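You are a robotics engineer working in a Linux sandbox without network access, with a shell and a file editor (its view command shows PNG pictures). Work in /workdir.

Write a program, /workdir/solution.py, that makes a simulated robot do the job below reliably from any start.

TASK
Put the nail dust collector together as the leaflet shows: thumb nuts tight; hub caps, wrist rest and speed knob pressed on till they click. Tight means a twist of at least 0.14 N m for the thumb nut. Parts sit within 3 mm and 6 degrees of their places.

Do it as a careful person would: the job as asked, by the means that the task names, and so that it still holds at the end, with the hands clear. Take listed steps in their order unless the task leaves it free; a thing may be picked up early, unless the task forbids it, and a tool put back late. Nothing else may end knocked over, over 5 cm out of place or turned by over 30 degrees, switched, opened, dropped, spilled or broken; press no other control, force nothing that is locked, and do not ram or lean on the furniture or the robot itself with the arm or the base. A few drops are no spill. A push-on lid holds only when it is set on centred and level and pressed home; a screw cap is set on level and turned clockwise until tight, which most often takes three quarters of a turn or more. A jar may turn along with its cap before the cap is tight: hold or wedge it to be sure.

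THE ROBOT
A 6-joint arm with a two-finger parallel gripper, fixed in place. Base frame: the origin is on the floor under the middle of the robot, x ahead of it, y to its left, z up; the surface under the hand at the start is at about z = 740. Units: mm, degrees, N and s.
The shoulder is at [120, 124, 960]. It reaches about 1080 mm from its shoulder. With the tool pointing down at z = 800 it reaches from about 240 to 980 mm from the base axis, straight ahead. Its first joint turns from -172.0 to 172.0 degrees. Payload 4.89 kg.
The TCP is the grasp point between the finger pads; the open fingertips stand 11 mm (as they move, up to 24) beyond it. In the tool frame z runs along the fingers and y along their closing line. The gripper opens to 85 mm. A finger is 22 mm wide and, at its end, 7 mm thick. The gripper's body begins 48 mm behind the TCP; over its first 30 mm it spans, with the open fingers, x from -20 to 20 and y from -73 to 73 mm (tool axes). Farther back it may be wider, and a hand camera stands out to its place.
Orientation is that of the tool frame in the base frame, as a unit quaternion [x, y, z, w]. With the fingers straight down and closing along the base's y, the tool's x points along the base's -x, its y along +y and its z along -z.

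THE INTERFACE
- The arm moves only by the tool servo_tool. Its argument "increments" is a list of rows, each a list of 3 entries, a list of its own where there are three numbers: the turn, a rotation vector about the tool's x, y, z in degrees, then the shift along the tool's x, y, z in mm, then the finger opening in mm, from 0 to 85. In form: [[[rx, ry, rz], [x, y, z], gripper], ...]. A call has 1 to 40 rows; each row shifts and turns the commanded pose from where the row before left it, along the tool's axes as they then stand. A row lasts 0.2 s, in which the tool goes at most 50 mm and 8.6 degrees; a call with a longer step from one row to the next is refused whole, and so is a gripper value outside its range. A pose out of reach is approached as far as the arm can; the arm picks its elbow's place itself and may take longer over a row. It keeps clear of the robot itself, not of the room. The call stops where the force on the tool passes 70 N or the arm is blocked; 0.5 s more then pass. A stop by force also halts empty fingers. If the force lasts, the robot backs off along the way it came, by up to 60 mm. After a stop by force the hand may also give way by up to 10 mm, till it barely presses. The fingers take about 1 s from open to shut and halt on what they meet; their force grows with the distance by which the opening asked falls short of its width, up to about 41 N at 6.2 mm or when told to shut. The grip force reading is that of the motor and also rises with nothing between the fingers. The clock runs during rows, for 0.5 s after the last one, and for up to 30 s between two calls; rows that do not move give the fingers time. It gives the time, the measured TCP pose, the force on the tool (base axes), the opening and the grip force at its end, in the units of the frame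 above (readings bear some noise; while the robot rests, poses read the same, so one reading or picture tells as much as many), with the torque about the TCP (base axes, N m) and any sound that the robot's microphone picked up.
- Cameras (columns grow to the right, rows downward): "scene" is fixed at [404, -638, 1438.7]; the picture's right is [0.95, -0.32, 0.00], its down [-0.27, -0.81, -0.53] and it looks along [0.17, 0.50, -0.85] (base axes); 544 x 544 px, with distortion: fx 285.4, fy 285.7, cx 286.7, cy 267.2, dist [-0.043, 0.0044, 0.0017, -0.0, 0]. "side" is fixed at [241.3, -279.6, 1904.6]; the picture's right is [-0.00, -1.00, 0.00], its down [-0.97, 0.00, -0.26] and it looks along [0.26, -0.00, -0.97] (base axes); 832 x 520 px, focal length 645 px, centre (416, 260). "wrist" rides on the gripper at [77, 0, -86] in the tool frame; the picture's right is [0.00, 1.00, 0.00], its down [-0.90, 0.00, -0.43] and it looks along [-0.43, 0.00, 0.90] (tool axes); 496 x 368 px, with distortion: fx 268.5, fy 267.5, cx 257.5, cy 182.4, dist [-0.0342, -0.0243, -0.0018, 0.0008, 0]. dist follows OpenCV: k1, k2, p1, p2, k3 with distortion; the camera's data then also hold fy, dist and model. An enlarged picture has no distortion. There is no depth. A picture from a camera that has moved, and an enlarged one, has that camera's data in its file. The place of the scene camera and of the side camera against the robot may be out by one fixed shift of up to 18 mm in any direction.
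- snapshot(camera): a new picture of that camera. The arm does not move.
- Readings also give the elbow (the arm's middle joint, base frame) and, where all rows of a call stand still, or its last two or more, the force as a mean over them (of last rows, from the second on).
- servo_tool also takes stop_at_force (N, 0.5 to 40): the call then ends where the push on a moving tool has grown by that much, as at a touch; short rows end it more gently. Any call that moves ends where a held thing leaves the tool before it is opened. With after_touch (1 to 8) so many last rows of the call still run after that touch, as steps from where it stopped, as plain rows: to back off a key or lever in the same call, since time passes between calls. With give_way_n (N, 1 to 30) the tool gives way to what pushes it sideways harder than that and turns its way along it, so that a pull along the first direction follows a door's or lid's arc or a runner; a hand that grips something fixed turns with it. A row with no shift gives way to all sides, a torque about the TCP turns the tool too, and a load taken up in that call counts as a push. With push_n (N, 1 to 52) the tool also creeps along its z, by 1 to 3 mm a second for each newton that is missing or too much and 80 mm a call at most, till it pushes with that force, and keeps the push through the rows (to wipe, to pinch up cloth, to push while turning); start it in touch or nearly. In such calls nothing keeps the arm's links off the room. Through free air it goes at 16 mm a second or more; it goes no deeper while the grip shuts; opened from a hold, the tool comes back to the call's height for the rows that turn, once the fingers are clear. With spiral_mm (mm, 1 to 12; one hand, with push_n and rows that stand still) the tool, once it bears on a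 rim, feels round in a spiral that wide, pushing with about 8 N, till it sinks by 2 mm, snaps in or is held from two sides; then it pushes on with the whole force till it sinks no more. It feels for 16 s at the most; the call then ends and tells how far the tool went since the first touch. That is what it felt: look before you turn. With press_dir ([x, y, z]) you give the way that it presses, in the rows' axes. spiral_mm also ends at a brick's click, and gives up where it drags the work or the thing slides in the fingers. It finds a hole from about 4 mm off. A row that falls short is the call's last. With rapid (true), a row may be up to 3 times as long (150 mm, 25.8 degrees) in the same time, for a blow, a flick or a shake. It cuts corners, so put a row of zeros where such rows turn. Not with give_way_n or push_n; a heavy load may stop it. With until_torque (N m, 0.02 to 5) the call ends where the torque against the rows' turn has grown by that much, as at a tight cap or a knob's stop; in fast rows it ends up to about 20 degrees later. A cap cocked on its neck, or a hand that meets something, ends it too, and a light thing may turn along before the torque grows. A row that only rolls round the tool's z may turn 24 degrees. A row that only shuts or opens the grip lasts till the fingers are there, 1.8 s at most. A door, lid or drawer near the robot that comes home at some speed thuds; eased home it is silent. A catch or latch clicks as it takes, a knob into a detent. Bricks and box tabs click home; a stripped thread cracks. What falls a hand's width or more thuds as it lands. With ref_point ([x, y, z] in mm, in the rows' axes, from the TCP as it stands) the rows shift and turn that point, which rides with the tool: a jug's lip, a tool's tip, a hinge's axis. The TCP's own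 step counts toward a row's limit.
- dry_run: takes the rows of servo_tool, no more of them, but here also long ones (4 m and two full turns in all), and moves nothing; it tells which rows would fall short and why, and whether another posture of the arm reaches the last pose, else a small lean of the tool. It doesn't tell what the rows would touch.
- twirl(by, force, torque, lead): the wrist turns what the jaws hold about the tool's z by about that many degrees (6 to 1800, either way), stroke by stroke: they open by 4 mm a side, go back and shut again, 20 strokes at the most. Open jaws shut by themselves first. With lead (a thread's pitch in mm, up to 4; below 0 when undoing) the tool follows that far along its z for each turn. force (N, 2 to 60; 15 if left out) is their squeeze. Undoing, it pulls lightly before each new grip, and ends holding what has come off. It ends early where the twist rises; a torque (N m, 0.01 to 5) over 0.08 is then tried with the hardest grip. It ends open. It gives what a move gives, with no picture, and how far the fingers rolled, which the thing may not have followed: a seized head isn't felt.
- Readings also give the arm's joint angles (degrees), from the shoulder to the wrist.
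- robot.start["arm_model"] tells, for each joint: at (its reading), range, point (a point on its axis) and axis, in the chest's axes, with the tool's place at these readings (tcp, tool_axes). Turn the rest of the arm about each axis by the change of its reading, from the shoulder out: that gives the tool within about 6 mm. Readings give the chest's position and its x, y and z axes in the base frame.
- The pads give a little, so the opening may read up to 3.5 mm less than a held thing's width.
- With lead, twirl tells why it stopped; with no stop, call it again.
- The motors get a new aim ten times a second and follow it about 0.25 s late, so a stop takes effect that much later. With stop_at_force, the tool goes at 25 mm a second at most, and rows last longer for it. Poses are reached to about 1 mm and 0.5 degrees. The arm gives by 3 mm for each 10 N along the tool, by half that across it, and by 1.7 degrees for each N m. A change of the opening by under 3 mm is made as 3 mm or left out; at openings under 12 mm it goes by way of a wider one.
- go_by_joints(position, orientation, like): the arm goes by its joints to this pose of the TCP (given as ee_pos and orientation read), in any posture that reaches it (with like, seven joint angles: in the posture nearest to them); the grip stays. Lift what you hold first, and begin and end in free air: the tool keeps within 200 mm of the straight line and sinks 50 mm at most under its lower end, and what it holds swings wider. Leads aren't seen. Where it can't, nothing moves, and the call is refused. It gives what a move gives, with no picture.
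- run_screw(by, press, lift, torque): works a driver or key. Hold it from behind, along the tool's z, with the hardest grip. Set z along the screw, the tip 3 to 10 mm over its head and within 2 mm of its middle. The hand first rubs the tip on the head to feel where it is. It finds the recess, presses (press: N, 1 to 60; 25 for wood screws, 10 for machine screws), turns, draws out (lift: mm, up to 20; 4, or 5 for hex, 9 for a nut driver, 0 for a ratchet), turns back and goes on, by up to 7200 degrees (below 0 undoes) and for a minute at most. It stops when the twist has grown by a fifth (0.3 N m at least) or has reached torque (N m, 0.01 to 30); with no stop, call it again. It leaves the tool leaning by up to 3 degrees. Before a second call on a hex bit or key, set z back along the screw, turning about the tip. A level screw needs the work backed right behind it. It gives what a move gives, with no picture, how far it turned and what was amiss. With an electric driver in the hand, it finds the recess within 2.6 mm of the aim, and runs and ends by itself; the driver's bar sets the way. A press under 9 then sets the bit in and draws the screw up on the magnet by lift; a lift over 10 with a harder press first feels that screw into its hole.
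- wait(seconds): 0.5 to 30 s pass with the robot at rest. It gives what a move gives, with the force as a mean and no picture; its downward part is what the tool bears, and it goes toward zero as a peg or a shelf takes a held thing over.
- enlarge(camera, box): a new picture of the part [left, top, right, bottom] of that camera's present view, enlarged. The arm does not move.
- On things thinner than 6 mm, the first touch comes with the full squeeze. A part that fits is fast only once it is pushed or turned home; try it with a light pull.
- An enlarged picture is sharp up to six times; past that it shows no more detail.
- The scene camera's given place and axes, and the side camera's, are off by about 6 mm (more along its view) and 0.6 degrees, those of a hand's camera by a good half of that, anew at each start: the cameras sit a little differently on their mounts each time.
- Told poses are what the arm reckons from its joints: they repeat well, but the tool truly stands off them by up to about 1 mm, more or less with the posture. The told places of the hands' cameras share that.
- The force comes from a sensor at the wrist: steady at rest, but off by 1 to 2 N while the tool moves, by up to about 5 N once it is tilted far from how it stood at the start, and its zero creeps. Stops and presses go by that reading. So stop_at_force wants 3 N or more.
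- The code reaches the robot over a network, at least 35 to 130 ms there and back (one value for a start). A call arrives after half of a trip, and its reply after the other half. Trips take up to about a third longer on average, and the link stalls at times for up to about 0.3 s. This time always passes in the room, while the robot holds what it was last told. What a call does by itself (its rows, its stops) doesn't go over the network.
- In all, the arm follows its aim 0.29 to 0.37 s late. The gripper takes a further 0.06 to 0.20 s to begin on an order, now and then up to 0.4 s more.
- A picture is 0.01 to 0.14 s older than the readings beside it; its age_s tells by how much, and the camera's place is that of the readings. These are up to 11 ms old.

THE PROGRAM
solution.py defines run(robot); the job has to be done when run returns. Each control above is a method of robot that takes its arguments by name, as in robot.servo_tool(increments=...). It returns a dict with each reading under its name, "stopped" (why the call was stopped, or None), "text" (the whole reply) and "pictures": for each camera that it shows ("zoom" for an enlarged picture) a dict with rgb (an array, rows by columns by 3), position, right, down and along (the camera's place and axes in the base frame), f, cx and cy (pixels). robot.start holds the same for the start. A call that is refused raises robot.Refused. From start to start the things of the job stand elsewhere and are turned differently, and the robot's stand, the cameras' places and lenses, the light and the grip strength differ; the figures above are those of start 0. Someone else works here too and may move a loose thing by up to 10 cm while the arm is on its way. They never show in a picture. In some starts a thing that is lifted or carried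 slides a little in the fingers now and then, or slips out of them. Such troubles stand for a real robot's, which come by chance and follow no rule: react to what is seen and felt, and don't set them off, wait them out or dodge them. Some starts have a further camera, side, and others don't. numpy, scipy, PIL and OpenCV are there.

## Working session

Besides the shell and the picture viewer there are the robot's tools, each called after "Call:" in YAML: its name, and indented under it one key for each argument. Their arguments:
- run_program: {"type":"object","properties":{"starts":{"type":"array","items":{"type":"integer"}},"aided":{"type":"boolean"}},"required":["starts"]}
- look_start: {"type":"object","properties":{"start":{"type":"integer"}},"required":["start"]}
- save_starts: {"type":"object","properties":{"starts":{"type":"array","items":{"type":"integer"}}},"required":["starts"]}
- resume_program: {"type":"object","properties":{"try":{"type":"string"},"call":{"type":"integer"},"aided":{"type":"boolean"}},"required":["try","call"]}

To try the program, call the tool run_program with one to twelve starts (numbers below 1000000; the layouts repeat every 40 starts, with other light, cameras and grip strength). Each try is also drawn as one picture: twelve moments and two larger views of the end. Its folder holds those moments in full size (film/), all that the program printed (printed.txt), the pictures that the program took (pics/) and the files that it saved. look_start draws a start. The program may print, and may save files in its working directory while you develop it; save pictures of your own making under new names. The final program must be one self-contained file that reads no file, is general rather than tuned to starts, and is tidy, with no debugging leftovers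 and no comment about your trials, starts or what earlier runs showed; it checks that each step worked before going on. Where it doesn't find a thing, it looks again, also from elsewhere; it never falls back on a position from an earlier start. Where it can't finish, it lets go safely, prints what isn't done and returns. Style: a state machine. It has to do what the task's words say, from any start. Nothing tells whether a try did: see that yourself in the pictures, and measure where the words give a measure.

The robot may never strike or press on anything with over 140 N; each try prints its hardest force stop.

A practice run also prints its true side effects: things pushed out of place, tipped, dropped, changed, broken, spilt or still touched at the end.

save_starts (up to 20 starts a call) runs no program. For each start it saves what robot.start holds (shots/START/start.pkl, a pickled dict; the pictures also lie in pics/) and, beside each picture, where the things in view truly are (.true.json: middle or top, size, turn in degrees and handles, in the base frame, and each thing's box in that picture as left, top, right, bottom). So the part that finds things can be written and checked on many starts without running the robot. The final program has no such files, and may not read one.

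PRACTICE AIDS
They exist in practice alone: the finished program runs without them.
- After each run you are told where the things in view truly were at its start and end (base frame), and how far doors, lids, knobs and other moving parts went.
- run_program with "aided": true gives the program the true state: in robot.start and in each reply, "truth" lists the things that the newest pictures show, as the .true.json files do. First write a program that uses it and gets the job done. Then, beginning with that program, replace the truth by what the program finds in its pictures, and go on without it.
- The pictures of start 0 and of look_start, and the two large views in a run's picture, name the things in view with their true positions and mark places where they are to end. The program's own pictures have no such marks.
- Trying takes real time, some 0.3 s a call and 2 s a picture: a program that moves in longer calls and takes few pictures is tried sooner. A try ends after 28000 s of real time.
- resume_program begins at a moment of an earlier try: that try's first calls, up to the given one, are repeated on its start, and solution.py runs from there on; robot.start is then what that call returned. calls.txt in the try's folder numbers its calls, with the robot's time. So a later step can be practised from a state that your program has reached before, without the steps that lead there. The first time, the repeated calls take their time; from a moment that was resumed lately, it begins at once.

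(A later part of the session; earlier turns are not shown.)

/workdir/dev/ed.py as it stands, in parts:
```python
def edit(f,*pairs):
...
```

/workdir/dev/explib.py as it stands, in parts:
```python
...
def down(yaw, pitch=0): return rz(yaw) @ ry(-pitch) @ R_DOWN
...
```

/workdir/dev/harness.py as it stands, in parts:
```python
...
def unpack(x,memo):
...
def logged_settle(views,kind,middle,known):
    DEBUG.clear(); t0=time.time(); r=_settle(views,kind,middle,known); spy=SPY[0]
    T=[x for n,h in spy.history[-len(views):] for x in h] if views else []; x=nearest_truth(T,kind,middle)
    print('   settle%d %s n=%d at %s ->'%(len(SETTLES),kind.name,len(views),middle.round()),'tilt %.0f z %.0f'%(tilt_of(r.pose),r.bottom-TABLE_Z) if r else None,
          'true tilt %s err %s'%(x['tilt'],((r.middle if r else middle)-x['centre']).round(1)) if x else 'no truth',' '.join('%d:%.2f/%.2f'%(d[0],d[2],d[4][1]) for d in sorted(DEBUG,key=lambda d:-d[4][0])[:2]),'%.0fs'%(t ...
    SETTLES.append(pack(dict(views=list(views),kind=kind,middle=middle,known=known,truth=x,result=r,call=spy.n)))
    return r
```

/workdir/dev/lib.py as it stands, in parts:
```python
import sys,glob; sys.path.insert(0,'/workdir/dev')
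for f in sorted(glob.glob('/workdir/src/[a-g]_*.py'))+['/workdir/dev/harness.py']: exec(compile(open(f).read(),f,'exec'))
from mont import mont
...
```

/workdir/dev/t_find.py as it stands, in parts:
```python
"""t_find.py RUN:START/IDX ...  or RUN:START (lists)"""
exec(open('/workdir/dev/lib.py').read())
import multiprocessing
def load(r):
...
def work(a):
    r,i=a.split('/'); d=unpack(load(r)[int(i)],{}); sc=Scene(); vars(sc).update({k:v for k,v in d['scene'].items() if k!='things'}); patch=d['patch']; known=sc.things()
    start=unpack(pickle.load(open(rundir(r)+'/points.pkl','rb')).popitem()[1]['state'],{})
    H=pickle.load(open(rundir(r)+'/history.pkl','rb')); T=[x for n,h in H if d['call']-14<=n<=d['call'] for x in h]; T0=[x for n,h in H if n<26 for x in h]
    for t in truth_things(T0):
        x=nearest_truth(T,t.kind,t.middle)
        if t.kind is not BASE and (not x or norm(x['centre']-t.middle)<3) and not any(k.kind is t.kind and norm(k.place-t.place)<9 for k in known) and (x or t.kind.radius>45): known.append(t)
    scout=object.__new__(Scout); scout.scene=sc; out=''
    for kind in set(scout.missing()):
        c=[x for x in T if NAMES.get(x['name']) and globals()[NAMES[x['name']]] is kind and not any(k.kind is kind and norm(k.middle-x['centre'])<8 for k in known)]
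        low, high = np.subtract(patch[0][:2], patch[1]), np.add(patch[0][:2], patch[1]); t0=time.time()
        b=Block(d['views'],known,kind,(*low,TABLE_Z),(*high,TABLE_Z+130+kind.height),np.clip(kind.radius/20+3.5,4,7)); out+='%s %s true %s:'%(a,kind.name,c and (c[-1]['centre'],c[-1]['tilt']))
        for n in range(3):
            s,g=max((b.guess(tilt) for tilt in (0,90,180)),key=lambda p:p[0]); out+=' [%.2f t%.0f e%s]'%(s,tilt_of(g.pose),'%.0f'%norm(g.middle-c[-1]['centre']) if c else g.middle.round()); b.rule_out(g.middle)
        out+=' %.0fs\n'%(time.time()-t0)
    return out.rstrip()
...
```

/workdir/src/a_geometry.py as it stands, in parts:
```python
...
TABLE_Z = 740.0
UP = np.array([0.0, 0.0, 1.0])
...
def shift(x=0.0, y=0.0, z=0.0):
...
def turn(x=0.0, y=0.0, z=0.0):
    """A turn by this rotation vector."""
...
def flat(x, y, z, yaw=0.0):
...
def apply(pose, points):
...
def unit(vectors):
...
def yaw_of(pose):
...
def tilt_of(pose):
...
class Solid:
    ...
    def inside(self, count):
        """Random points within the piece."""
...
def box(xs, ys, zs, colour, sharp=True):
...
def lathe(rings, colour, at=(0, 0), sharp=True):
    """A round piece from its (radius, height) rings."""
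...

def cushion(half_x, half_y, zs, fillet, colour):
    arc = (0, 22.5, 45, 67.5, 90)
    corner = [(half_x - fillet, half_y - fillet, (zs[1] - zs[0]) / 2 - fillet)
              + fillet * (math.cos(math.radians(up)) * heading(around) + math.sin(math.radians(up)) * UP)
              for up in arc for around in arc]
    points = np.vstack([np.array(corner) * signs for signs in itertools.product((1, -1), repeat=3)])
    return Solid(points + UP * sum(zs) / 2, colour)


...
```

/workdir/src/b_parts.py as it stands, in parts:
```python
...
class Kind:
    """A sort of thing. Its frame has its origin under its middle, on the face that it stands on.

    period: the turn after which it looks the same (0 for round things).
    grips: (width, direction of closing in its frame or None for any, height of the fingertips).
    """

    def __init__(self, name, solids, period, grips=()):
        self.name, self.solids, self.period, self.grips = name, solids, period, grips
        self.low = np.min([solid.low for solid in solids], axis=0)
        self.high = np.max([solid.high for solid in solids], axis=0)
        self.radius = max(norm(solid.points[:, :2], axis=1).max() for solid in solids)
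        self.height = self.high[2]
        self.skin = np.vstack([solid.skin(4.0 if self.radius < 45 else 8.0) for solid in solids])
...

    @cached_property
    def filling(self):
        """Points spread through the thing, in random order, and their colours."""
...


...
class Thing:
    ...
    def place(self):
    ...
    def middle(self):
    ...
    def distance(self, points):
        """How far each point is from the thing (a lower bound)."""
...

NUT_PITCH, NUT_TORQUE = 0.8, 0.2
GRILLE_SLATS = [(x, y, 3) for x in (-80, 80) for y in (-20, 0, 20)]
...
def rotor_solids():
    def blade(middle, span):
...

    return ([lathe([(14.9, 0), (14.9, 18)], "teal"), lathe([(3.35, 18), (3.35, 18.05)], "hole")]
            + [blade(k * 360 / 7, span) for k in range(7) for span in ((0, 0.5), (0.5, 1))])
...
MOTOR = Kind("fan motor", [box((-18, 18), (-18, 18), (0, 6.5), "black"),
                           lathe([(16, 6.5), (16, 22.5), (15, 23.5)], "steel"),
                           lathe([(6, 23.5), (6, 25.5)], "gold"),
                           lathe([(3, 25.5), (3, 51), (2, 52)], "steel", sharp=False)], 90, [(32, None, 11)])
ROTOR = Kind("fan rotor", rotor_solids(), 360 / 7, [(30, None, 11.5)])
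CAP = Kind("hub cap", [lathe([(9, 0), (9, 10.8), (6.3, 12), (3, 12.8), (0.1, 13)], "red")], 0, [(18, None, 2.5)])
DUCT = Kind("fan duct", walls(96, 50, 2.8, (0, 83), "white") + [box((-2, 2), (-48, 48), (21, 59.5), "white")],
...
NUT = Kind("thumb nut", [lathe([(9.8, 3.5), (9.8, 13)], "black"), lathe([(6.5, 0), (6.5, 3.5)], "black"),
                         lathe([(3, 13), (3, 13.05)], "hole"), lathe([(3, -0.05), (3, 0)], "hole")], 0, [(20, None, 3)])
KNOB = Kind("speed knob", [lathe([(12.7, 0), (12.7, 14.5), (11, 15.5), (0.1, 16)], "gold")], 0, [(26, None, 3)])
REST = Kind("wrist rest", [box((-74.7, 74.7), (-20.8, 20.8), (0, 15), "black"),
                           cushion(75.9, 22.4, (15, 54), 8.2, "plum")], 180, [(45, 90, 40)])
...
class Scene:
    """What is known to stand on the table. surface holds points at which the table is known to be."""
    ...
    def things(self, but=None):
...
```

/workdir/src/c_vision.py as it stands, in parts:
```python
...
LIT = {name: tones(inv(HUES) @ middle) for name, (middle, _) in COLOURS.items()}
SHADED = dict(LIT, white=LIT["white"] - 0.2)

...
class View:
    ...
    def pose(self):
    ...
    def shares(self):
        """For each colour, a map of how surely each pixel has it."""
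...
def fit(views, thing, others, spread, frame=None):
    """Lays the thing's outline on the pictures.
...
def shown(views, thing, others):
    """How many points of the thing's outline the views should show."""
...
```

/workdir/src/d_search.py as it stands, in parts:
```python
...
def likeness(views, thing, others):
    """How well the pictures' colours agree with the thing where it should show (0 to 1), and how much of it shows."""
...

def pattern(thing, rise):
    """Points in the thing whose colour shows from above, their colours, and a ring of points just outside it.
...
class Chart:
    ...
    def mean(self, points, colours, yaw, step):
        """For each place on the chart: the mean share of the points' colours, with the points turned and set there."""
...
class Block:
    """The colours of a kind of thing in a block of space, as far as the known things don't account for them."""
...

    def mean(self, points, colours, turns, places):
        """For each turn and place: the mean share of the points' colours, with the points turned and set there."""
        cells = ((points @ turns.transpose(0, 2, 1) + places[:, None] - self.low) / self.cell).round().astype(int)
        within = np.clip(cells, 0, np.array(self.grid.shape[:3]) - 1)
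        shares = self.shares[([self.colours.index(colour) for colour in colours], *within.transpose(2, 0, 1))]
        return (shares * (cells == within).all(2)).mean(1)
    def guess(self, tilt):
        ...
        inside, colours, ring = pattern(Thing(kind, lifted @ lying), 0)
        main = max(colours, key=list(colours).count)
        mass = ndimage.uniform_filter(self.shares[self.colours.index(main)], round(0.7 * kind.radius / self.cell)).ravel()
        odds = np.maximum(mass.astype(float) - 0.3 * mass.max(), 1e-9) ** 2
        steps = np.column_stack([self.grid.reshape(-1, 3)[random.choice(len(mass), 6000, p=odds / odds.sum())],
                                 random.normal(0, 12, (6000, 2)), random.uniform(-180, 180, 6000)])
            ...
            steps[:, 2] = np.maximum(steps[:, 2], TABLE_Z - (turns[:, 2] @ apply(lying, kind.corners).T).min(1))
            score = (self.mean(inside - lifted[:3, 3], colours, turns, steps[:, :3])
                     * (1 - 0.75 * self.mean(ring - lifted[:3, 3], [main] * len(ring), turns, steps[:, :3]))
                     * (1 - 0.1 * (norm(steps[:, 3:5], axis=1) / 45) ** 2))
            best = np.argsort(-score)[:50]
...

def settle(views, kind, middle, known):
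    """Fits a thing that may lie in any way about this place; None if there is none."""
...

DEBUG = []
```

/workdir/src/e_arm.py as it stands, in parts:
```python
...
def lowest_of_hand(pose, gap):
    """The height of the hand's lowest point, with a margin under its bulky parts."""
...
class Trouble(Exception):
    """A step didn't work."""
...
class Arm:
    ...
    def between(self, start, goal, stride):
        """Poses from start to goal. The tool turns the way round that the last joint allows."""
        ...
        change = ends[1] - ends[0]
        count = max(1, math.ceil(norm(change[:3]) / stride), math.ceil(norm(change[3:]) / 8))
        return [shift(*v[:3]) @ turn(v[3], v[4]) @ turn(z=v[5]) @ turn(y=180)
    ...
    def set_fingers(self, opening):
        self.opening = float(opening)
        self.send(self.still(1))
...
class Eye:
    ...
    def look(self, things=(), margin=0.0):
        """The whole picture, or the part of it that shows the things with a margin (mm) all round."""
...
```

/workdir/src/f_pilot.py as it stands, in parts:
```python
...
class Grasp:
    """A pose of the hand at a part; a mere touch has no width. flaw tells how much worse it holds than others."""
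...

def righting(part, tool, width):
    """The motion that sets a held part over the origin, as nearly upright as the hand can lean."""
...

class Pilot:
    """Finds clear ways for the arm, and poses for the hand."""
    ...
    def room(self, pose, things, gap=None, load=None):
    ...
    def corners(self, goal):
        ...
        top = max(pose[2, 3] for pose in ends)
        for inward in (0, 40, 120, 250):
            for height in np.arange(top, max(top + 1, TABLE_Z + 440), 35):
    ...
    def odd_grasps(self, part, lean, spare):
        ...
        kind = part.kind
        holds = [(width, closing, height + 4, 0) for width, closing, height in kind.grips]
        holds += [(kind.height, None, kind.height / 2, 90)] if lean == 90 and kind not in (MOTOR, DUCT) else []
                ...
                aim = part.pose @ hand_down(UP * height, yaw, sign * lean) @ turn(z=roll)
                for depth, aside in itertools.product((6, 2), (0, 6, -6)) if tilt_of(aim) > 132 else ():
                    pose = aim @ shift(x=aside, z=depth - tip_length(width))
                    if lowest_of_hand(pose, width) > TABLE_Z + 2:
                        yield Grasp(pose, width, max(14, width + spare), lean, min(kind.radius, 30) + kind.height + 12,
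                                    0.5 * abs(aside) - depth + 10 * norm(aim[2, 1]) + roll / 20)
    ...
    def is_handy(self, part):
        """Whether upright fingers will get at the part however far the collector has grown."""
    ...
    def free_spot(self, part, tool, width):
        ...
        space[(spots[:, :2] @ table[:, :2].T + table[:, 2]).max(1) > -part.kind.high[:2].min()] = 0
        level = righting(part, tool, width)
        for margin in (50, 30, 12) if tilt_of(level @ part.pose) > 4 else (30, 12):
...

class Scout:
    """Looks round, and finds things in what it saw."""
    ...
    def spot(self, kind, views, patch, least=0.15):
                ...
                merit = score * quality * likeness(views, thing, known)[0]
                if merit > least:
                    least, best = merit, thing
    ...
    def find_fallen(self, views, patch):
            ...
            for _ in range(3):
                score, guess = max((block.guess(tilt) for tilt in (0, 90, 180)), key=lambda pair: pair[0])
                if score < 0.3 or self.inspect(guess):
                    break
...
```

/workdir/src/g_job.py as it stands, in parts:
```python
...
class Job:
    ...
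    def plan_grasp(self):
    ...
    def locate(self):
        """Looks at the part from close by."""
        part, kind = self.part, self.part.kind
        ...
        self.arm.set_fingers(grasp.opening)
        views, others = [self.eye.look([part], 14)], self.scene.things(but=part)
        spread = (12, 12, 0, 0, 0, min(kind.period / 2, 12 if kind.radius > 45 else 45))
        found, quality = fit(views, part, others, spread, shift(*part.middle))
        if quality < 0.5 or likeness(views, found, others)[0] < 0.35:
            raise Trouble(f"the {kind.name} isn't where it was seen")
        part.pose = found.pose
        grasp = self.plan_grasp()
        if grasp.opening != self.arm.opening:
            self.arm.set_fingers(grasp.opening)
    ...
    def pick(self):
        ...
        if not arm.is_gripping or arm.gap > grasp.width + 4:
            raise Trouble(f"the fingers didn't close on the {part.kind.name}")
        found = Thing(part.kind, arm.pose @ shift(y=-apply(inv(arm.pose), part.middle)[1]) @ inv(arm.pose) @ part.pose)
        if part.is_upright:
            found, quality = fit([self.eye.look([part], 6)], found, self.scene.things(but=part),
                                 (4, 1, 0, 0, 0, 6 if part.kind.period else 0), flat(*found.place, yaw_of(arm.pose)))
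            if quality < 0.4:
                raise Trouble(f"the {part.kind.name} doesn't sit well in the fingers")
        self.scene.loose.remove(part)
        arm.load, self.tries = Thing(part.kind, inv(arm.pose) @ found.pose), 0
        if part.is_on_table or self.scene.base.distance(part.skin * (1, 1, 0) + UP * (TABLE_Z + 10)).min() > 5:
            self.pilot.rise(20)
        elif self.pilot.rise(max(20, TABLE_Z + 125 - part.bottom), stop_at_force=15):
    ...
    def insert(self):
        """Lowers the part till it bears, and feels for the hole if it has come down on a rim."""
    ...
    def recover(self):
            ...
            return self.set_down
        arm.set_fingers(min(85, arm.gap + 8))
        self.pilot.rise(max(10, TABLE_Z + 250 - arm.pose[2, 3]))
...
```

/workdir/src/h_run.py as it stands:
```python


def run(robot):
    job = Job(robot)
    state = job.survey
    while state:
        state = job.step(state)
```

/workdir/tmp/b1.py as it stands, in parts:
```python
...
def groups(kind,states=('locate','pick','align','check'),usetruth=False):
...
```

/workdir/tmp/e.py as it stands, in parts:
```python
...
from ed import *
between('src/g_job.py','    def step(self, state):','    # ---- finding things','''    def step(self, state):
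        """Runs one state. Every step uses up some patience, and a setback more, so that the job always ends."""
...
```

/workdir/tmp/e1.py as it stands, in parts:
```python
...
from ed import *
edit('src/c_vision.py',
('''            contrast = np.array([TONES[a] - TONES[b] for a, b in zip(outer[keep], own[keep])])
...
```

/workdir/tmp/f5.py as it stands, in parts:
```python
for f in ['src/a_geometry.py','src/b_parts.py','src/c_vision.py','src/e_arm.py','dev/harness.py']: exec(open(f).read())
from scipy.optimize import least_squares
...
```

View /workdir/tmp/a.png

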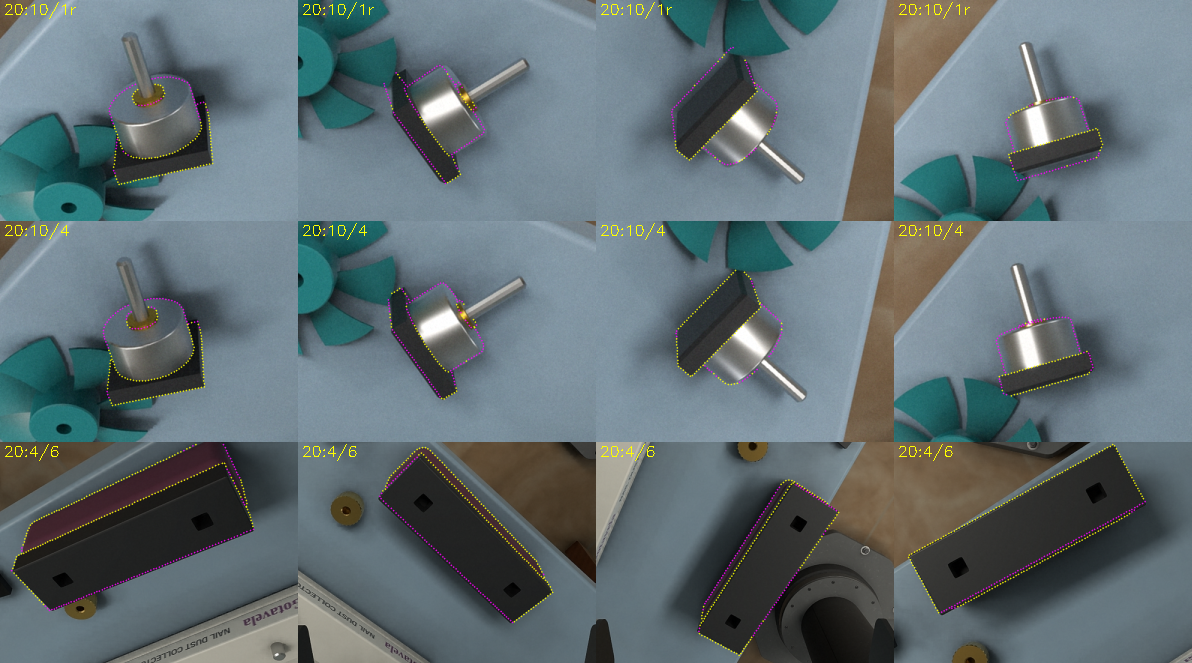

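```bash
cd /workdir; python - <<'E'
import sys; sys.path.insert(0,'/workdir/dev')
from ed import *
edit('src/b_parts.py',
('''    grips: (width, direction of closing in its frame or None for any, height of the fingertips).
    """

    def __init__(self, name, solids, period, grips=()):
        self.name, self.solids, self.period, self.grips = name, solids, period, grips
''','''    grips: (width, direction of closing in its frame or None for any, height of the fingertips).
    spare_grips: the same, for use only when it has tipped over.
    """

    def __init__(self, name, solids, period, grips=(), spare_grips=()):
        self.name, self.solids, self.period, self.grips, self.spare_grips = name, solids, period, grips, spare_grips
'''),
('''def cushion(''' if False else '''NUT_PITCH, NUT_TORQUE''','''def hole(radius, z):
    return lathe([(radius, z - 0.03), (radius, z + 0.03)], "hole")


NUT_PITCH, NUT_TORQUE'''),
('lathe([(3.35, 18), (3.35, 18.05)], "hole")]','hole(3.35, 0), hole(3.35, 18)]'),
('lathe([(3, 13), (3, 13.05)], "hole"), lathe([(3, -0.05), (3, 0)], "hole")]','hole(3, 0), hole(3, 13)]'),
('(0.1, 13)], "red")], 0,','(0.1, 13)], "red"), hole(3.3, 0)], 0,'),
('(0.1, 16)], "gold")], 0,','(0.1, 16)], "gold"), hole(3.3, 0)], 0,'),
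('360 / 7, [(30, None, 11.5)])','360 / 7, [(30, None, 11.5)], [(75, None, 2)])'))
edit('src/c_vision.py',('SHADED = dict(LIT, white=LIT["white"] - 0.2)','SHADED = dict(LIT, white=LIT["white"] - 0.2, steel=LIT["steel"] + 0.25)'))
edit('src/d_search.py',
('''def pattern(thing, rise):''','''def is_taken(thing, known):
    """Whether known things already take up the thing's place."""
    points = apply(thing.pose, thing.kind.filling[0])
    return any((other.distance(points) < 1).mean() > 0.3 for other in known)


def pattern(thing, rise):'''),
('''    def mean(self, points, colours, turns, places):
        """For each turn and place: the mean share of the points' colours, with the points turned and set there."""
''','''    def mean(self, points, colour, turns, places):
        """For each turn and place: the mean share of the colour at the points, with the points turned and set there."""
'''),
('''self.shares[([self.colours.index(colour) for colour in colours], *within.transpose(2, 0, 1))]''','''self.shares[(self.colours.index(colour), *within.transpose(2, 0, 1))]'''),
('''        main = max(colours, key=list(colours).count)
        mass = ndimage.uniform_filter(self.shares[self.colours.index(main)], round(0.7 * kind.radius / self.cell)).ravel()
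''','''        groups = {colour: inside[colours == colour] - lifted[:3, 3] for colour in set(colours)}
        main = max(groups, key=lambda colour: len(groups[colour]))
        mass = np.prod([ndimage.uniform_filter(self.shares[self.colours.index(colour)], round(0.7 * kind.radius / self.cell))
                        for colour in groups], axis=0).ravel()
'''),
('''        odds = np.maximum(mass.astype(float) - 0.3 * mass.max(), 1e-9) ** 2
''','''        odds = np.maximum(mass.astype(float) - 0.3 * mass.max(), 1e-9) ** 2
'''),
('''            score = (self.mean(inside - lifted[:3, 3], colours, turns, steps[:, :3])
                     * (1 - 0.75 * self.mean(ring - lifted[:3, 3], [main] * len(ring), turns, steps[:, :3]))
''','''            means = [self.mean(points, colour, turns, steps[:, :3]) for colour, points in groups.items()]
            score = (np.prod(means, axis=0) ** (1 / len(means))
                     * (1 - 0.75 * self.mean(ring - lifted[:3, 3], main, turns, steps[:, :3]))
'''))
between('src/d_search.py','def settle(','DEBUG = []','''def tilts(kind):
    """The ways in which a kind of thing may lie: upright, on its side and, unless it has a shaft, upside down."""
    return (0, 90) if kind is MOTOR else (0, 90, 180)


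def settle(views, kind, middle, known):
    """Fits a thing that may lie in any way about this place; None if there is none."""
    half = norm(kind.high - kind.low) / 2 + 10
    block = Block(views, known, kind, np.maximum(middle - half, (-1e4, -1e4, TABLE_Z)), middle + half, half / 30)

    def refine(thing, play, swing):
        spread = (play, play, play, swing, swing, 26 if kind is ROTOR else min(swing, kind.period))
        thing, quality = fit(views, thing, known, spread, thing.pose @ shift(z=kind.height / 2))
        support = min(thing.bottom - TABLE_Z, *(min(other.distance(thing.skin).min(),
                                                    max(0, thing.distance(other.skin).min())) for other in known))
        colour = likeness(views, thing, known)[0]
        merit = (quality - 0.25) * shown(views, thing, known) * colour ** 0.5 / (1 + (support / 8) ** 2)
        DEBUG.append((tilt_of(thing.pose), swing, quality, support, (merit, colour), thing))
        return merit, quality > 0.42 and colour > 0.3 and abs(support) < 12 and not is_taken(thing, known), thing

    found = []
    for tilt in tilts(kind):
        guess = block.guess(tilt)[1]
        found += [refine(Thing(kind, flat(*guess.middle, yaw) @ shift(*-guess.middle) @ guess.pose), 2 + half / 20, 20)
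                  for yaw in (range(0, 360, 45) if tilt == 90 else (0,))]
    found.sort(key=lambda entry: -entry[0])
    found = [refine(refine(thing, 2 + half / 30, 12)[2], 1.5, 4) for _, _, thing in found[:3]]
    _, is_there, best = max(found, key=lambda entry: entry[0])
    if best.is_upright:
        best.pose = flat(*best.middle[:2], TABLE_Z if best.is_on_table else best.place[2], yaw_of(best.pose))
    return best if is_there else None


''')
edit('src/f_pilot.py',
("                if merit > least:","                if merit > least and not is_taken(thing, known):"),
("for tilt in (0, 90, 180)), key","for tilt in tilts(kind)), key"),("if score < 0.3 or","if score < 0.25 or"),
("for inward in (0, 40, 120, 250):","for inward in (0, 40, -60, 120, 250):"),
("for width, closing, height in kind.grips]","for width, closing, height in (*kind.grips, *kind.spare_grips)]"),
("itertools.product((6, 2), (0, 6, -6))","itertools.product((6, 3, 0.5), (0, 6, -6))"),
("yield Grasp(pose, width, max(14, width + spare), lean, min(","yield Grasp(pose, width, np.clip(width + spare, 14, 85), lean, min("),
)
between('src/f_pilot.py','def righting(','class Pilot','''def righting(part, tool, width, most):
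    """The motion that sets a held part over the origin, as nearly upright as a lean of the hand up to most makes it."""
    axis = tool[:3, :3].T @ part.pose[:3, 2]
    lean = min(math.acos(np.clip(-axis[2], -1, 1)), math.radians(most))
    top = tool[:3, :3] @ (math.sin(lean) * unit(axis * (1, 1, 0) + (1e-3, 0, 0)) - math.cos(lean) * UP)
    motion = turn(*unit(np.cross(top, UP)) * math.degrees(math.acos(min(1, top[2])))) @ shift(*-part.middle)
    lowest = min(apply(motion, part.skin)[:, 2].min(), lowest_of_hand(motion @ tool, width) - 1)
    return shift(z=-lowest) @ motion


''')
between('src/f_pilot.py','        level = righting(','class Scout','''        levels = [righting(part, tool, width + 12, most) for most in ((50,) if part.is_upright else (70, 60, 50, 35))]
        levels = [level for level in levels[:-1] if apply(level, part.skin)[:, 2].min() < 9] + levels[-1:]
        for level, margin in itertools.product(levels, (30, 12) if part.is_upright else (45, 20)):
            for spot, yaw in itertools.product(spots[space > margin][:150], (0, 30, -30, 60, -60, 90, -90, 135, -135, 180)):
                move = flat(*spot, yaw) @ level
                outline, hand = apply(move, part.skin), move @ tool
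                poses = (hand, hand @ shift(z=-40), shift(z=100) @ hand @ shift(z=-40))
                if ((outline[:, :2] @ table[:, :2].T + table[:, 2]).max() < 0
                        and all(map(self.arm.kinematics.solve, poses))
                        and all(thing.distance(outline).min() > margin for thing in things)
                        and all(self.room(pose, things, width + 12) > 7 for pose in poses)
                        and self.is_handy(Thing(part.kind, flat(*spot, yaw_of(move @ part.pose))))):
                    return hand
        return None


''')
edit('src/e_arm.py',("math.ceil(norm(change[3:]) / 8))","math.ceil(norm(change[3:]) / (8 if norm(ends[0][3:5]) + norm(ends[1][3:5]) < 30 else 6)))"),
("        self.opening = float(opening)","        self.opening = min(85.0, float(opening))"))
edit('src/g_job.py',('''        views, others = [self.eye.look([part], 14)], self.scene.things(but=part)
        spread = (12, 12, 0, 0, 0, min(kind.period / 2, 12 if kind.radius > 45 else 45))
        found, quality = fit(views, part, others, spread, shift(*part.middle))
        if quality < 0.5 or likeness(views, found, others)[0] < 0.35:
            raise Trouble(f"the {kind.name} isn't where it was seen")
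        part.pose = found.pose
        grasp = self.plan_grasp()
''','''        if part.is_upright:
            views, others = [self.eye.look([part], 14)], self.scene.things(but=part)
            spread = (12, 12, 0, 0, 0, min(kind.period / 2, 12 if kind.radius > 45 else 45))
            found, quality = fit(views, part, others, spread)
            if quality < 0.45 or likeness(views, found, others)[0] < 0.3:
                raise Trouble(f"the {kind.name} isn't where it was seen")
            part.pose = found.pose
            grasp = self.plan_grasp()
'''),
('''"""Looks at the part from close by."""''','''"""Looks at the part from close by, unless it is tipped and has just been inspected."""'''),
("arm.set_fingers(min(85, arm.gap + 8))","arm.set_fingers(arm.gap + 8)"),
("raise Trouble(f\"the fingers didn't close on the {part.kind.name}\")","raise Trouble(f\"the fingers didn't close on the {part.kind.name} (gap {arm.gap:.0f})\")"))
edit('dev/harness.py',("for d in sorted(DEBUG,key=lambda d:-d[4][0])[:2])","for d in sorted([d for d in DEBUG if d[1]==4],key=lambda d:-d[4][0])[:3])"))
edit('dev/t_find.py',("for tilt in (0,90,180)","for tilt in tilts(kind)"))
edit('tmp/t_drop.py',("for tilt in (0,90,180)","for tilt in tilts(k)"))
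open('/workdir/dev/t_settle.py','w').write('''"""t_settle.py RUN... : all logged settles that had the part near"""
exec(open('/workdir/dev/lib.py').read())
import multiprocessing
def jobs():
    for a in sys.argv[1:]:
        for d in sorted(glob.glob('/workdir/runs/%03d_*'%int(a))):
            seen=[]
            for f in sorted(glob.glob(d+'/drop*.pkl')):
                x=pickle.load(open(f,'rb'))
                if x['zoom'] and (x['truth']['tilt'] or x['truth']['foot_top_z'][0]>741): yield (f[-12:-4],dict(views=x['zoom'],kind=x['kind'],middle=np.add(x['truth']['centre'],(2.,-2,2)),scene=x['scene'],truth=x['truth']))
            for f in glob.glob(d+'/settles.pkl'):
                for i,x in enumerate(pickle.load(open(f,'rb'))):
                    t=x['truth']
                    if t and norm(x['middle']-t['centre'])<30 and (t['name'],tuple(t['centre'])) not in seen: seen.append((t['name'],tuple(t['centre']))); yield ('%s:%s/%d'%(a,d.split('start')[1],i),x)
def work(j):
    f=unpack(j[1],{}); DEBUG.clear(); x=f['truth']
    if 'scene' in f: sc=Scene(); vars(sc).update(f['scene']); f['known']=sc.things()
    t=settle(f['views'],f['kind'],f['middle'],f['known']); D=sorted([d for d in DEBUG if d[1]==4],key=lambda d:-d[4][0])
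    ok=t and abs(tilt_of(t.pose)-x['tilt'])<7 and norm(t.middle-x['centre'])<3.5
    rival=next((d for d in D[1:] if D[0][-1].pose[:3,2]@d[-1].pose[:3,2]<.8),None)
    return '%s %s %s t%d: '%('ok ' if ok else 'BAD',j[0],f['kind'].name.split()[-1],x['tilt'])+'t%.0f e%.0f q%.2f c%.2f s%.0f'%(D[0][0],norm(D[0][-1].middle-x['centre']),D[0][2],D[0][4][1],D[0][3])+(' rival %.2f'%(rival[4][0]/D[0][4][0]) if rival else '')
for o in multiprocessing.Pool(2).imap(work,jobs()): print(o,flush=True)
''')
E
cat > tmp/p1.py <<'E'
REST.solids[0]=box((-75.9,75.9),(-22.4,22.4),(0,15),"black")
E
export OMP_NUM_THREADS=1; python dev/evalfit.py locate,pick,align,check rest,motor 17 tmp/p0.py; python dev/evalfit.py locate,pick,align,check rest 17 tmp/p1.py;  python dev/t_find.py 20:2/1 20:8/1 20:8/3 20:8/11 20:10/1; python dev/t_settle.py 18 20 | grep -v "^ok.*rival 0\.[0-6]"
```

```text
('align', 'fan motor') 48 med 1.00 bad 2 q med 0.95 min 0.27 ['17:51/12:3']
('align', 'wrist rest') 24 med 0.83 bad 0 q med 1.00 min 0.54 []
('check', 'fan motor') 48 med 0.96 bad 2 q med 0.90 min 0.69 ['17:51/9:3']
('check', 'wrist rest') 24 med 0.94 bad 0 q med 1.00 min 0.96 []
('locate', 'fan motor') 50 med 1.06 bad 0 q med 0.89 min 0.75 []
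('locate', 'wrist rest') 26 med 0.90 bad 2 q med 0.99 min 0.94 ['17:51/108:3']
('pick', 'fan motor') 50 med 1.11 bad 2 q med 0.92 min 0.79 ['17:51/11:3']
('pick', 'wrist rest') 26 med 1.14 bad 0 q med 0.98 min 0.96 []
('align', 'wrist rest') 24 med 0.86 bad 0 q med 0.94 min 0.80 []
('check', 'wrist rest') 24 med 0.95 bad 0 q med 0.98 min 0.93 []
('locate', 'wrist rest') 26 med 0.91 bad 2 q med 0.95 min 0.87 ['17:51/108:3']
('pick', 'wrist rest') 26 med 1.14 bad 0 q med 0.93 min 0.68 []
20:2/1 fan motor true ([707.0, -372.0, 782.0], 17): [0.40 t88 e272] [0.33 t4 e293] [0.31 t10 e300] 3s
20:8/1 fan motor true ([620.0, -420.0, 783.0], 17): [0.33 t78 e227] [0.31 t96 e198] [0.29 t6 e247] 2s
20:8/3 fan rotor true ([653.0, -400.0, 765.0], 160): [0.86 t159 e3] [0.55 t10 e42] [0.32 t5 e82] 3s
20:8/11 wrist rest true ([541.0, -376.0, 813.0], 0): [0.82 t6 e1] [0.41 t11 e68] [0.38 t16 e86] 3s
20:10/1 fan motor true ([440.0, -459.0, 756.0], 97): [0.39 t82 e252] [0.37 t115 e334] [0.37 t90 e310] 3s
ok  51/drop2 nut t0: t1 e2 q0.83 c0.72 s-2 rival 0.84
ok  51/drop4 nut t180: t179 e2 q0.80 c0.85 s1 rival 0.80
ok  51/drop5 cap t0: t1 e3 q0.83 c0.97 s1 rival 0.80
ok  51/drop6 cap t0: t4 e2 q0.77 c0.97 s0 rival 0.76
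ok  55/drop2 nut t180: t178 e1 q0.86 c0.90 s0 rival 0.75
ok  56/drop4 nut t0: t2 e0 q0.73 c0.72 s-0 rival 0.71
ok  56/drop5 cap t0: t1 e1 q0.81 c0.97 s0 rival 0.77
ok  56/drop6 cap t0: t1 e1 q0.85 c0.97 s0 rival 0.78
ok  57/drop3 nut t0: t1 e1 q0.85 c0.90 s-1 rival 0.72
ok  57/drop4 nut t0: t1 e2 q0.80 c0.73 s-0 rival 0.73
ok  57/drop5 cap t0: t1 e1 q0.83 c0.98 s0 rival 0.79
ok  57/drop6 cap t0: t2 e1 q0.88 c0.95 s0 rival 0.80
ok  58/drop2 nut t180: t179 e1 q0.86 c0.90 s-0 rival 0.74
ok  58/drop5 cap t0: t1 e2 q0.99 c0.97 s1 rival 0.82
ok  58/drop6 cap t0: t1 e1 q0.89 c0.97 s1 rival 0.79
ok  20:10/1 motor t97: t99 e1 q0.70 c0.75 s0 rival -0.05
ok  20:10/13 knob t88: t88 e1 q0.77 c0.90 s0 rival 0.93
ok  20:10/14 knob t0: t1 e1 q0.89 c0.89 s1 rival 0.87
ok  20:10/15 knob t88: t88 e2 q0.83 c0.91 s-0 rival 0.90
ok  20:10/16 knob t0: t1 e1 q0.82 c0.89 s0 rival 0.86
BAD 20:2/3 motor t0: t1 e1 q0.88 c0.76 s-1 rival -0.05
BAD 20:2/6 rotor t0: t1 e1 q0.48 c0.39 s-6 rival -0.93
ok  20:4/0 motor t0: t0 e1 q0.90 c0.73 s1 rival -0.04
ok  20:4/1 cap t0: t1 e1 q0.95 c0.96 s-0 rival 0.76
ok  20:4/2 knob t88: t91 e1 q0.73 c0.92 s-0 rival 0.99
ok  20:4/3 knob t180: t179 e1 q0.86 c0.88 s-0 rival 0.88
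ok  20:4/5 knob t88: t92 e2 q0.78 c0.91 s-0 rival 0.93
ok  20:4/6 rest t180: t179 e0 q0.65 c0.63 s-1 rival -0.00
BAD 20:8/3 motor t0: t0 e1 q0.86 c0.76 s-1 rival -0.06
BAD 20:8/4 rotor t0: t0 e2 q0.68 c0.92 s-2 rival -0.01
ok  20:8/7 cap t180: t179 e1 q0.93 c0.82 s-1 rival 0.79
ok  20:8/8 cap t180: t180 e1 q0.95 c0.81 s-0 rival 0.71
BAD 20:8/9 cap t0: t0 e2 q0.95 c0.94 s-1 rival 0.88
ok  20:8/10 knob t180: t179 e1 q0.76 c0.89 s-0 rival 0.87
ok  20:8/11 knob t88: t88 e2 q0.79 c0.92 s-0 rival 0.87
ok  20:8/12 knob t0: t1 e2 q0.79 c0.88 s0 rival 0.86
```

```bash
cd /workdir && wc -l src/*.py && ls runs | tail -8 && cat build.py
```

```text
  137 src/a_geometry.py
  178 src/b_parts.py
  303 src/c_vision.py
  210 src/d_search.py
  223 src/e_arm.py
  317 src/f_pilot.py
  432 src/g_job.py
    7 src/h_run.py
 1807 total
018_start56
018_start57
018_start58
019_start59
020_start10
020_start2
020_start4
020_start8
"""build.py final | dev [--truth] [--resume RUN CALL [STATE]] [--stop EXPR]"""
import sys,glob,pickle,zlib,base64
a=sys.argv[1:]; src=''.join(open(f).read() for f in sorted(glob.glob('/workdir/src/[a-g]_*.py')))
if a[0]=='final': out=src+open('/workdir/src/h_run.py').read()
else:
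    res=''
    if '--resume' in a:
        i=a.index('--resume'); P=pickle.load(open(glob.glob('/workdir/runs/%s_*/points.pkl'%a[i+1])[0],'rb'))
        k=[k for k in P if k[0]==int(a[i+2]) and (len(a)<i+4 or a[i+3].startswith('--') or k[1]==a[i+3])][0]; print('resume',k)
        res=base64.b64encode(zlib.compress(pickle.dumps(P[k]))).decode()
    stop='lambda job,state: '+a[a.index('--stop')+1] if '--stop' in a else 'None'
    out=src+open('/workdir/dev/harness.py').read()+'RESUME=%r\nSETBACKS=%s\nSTOP=%s\n'%(res,a[a.index('--setbacks')+1] if '--setbacks' in a else 24,stop)+open('/workdir/dev/devrun.py').read()
    if '--extra' in a: out+=open(a[a.index('--extra')+1]).read()
open('/workdir/solution.py','w').write(out); compile(out,'solution.py','exec'); print('built',len(out.split('\n')),'lines')
```

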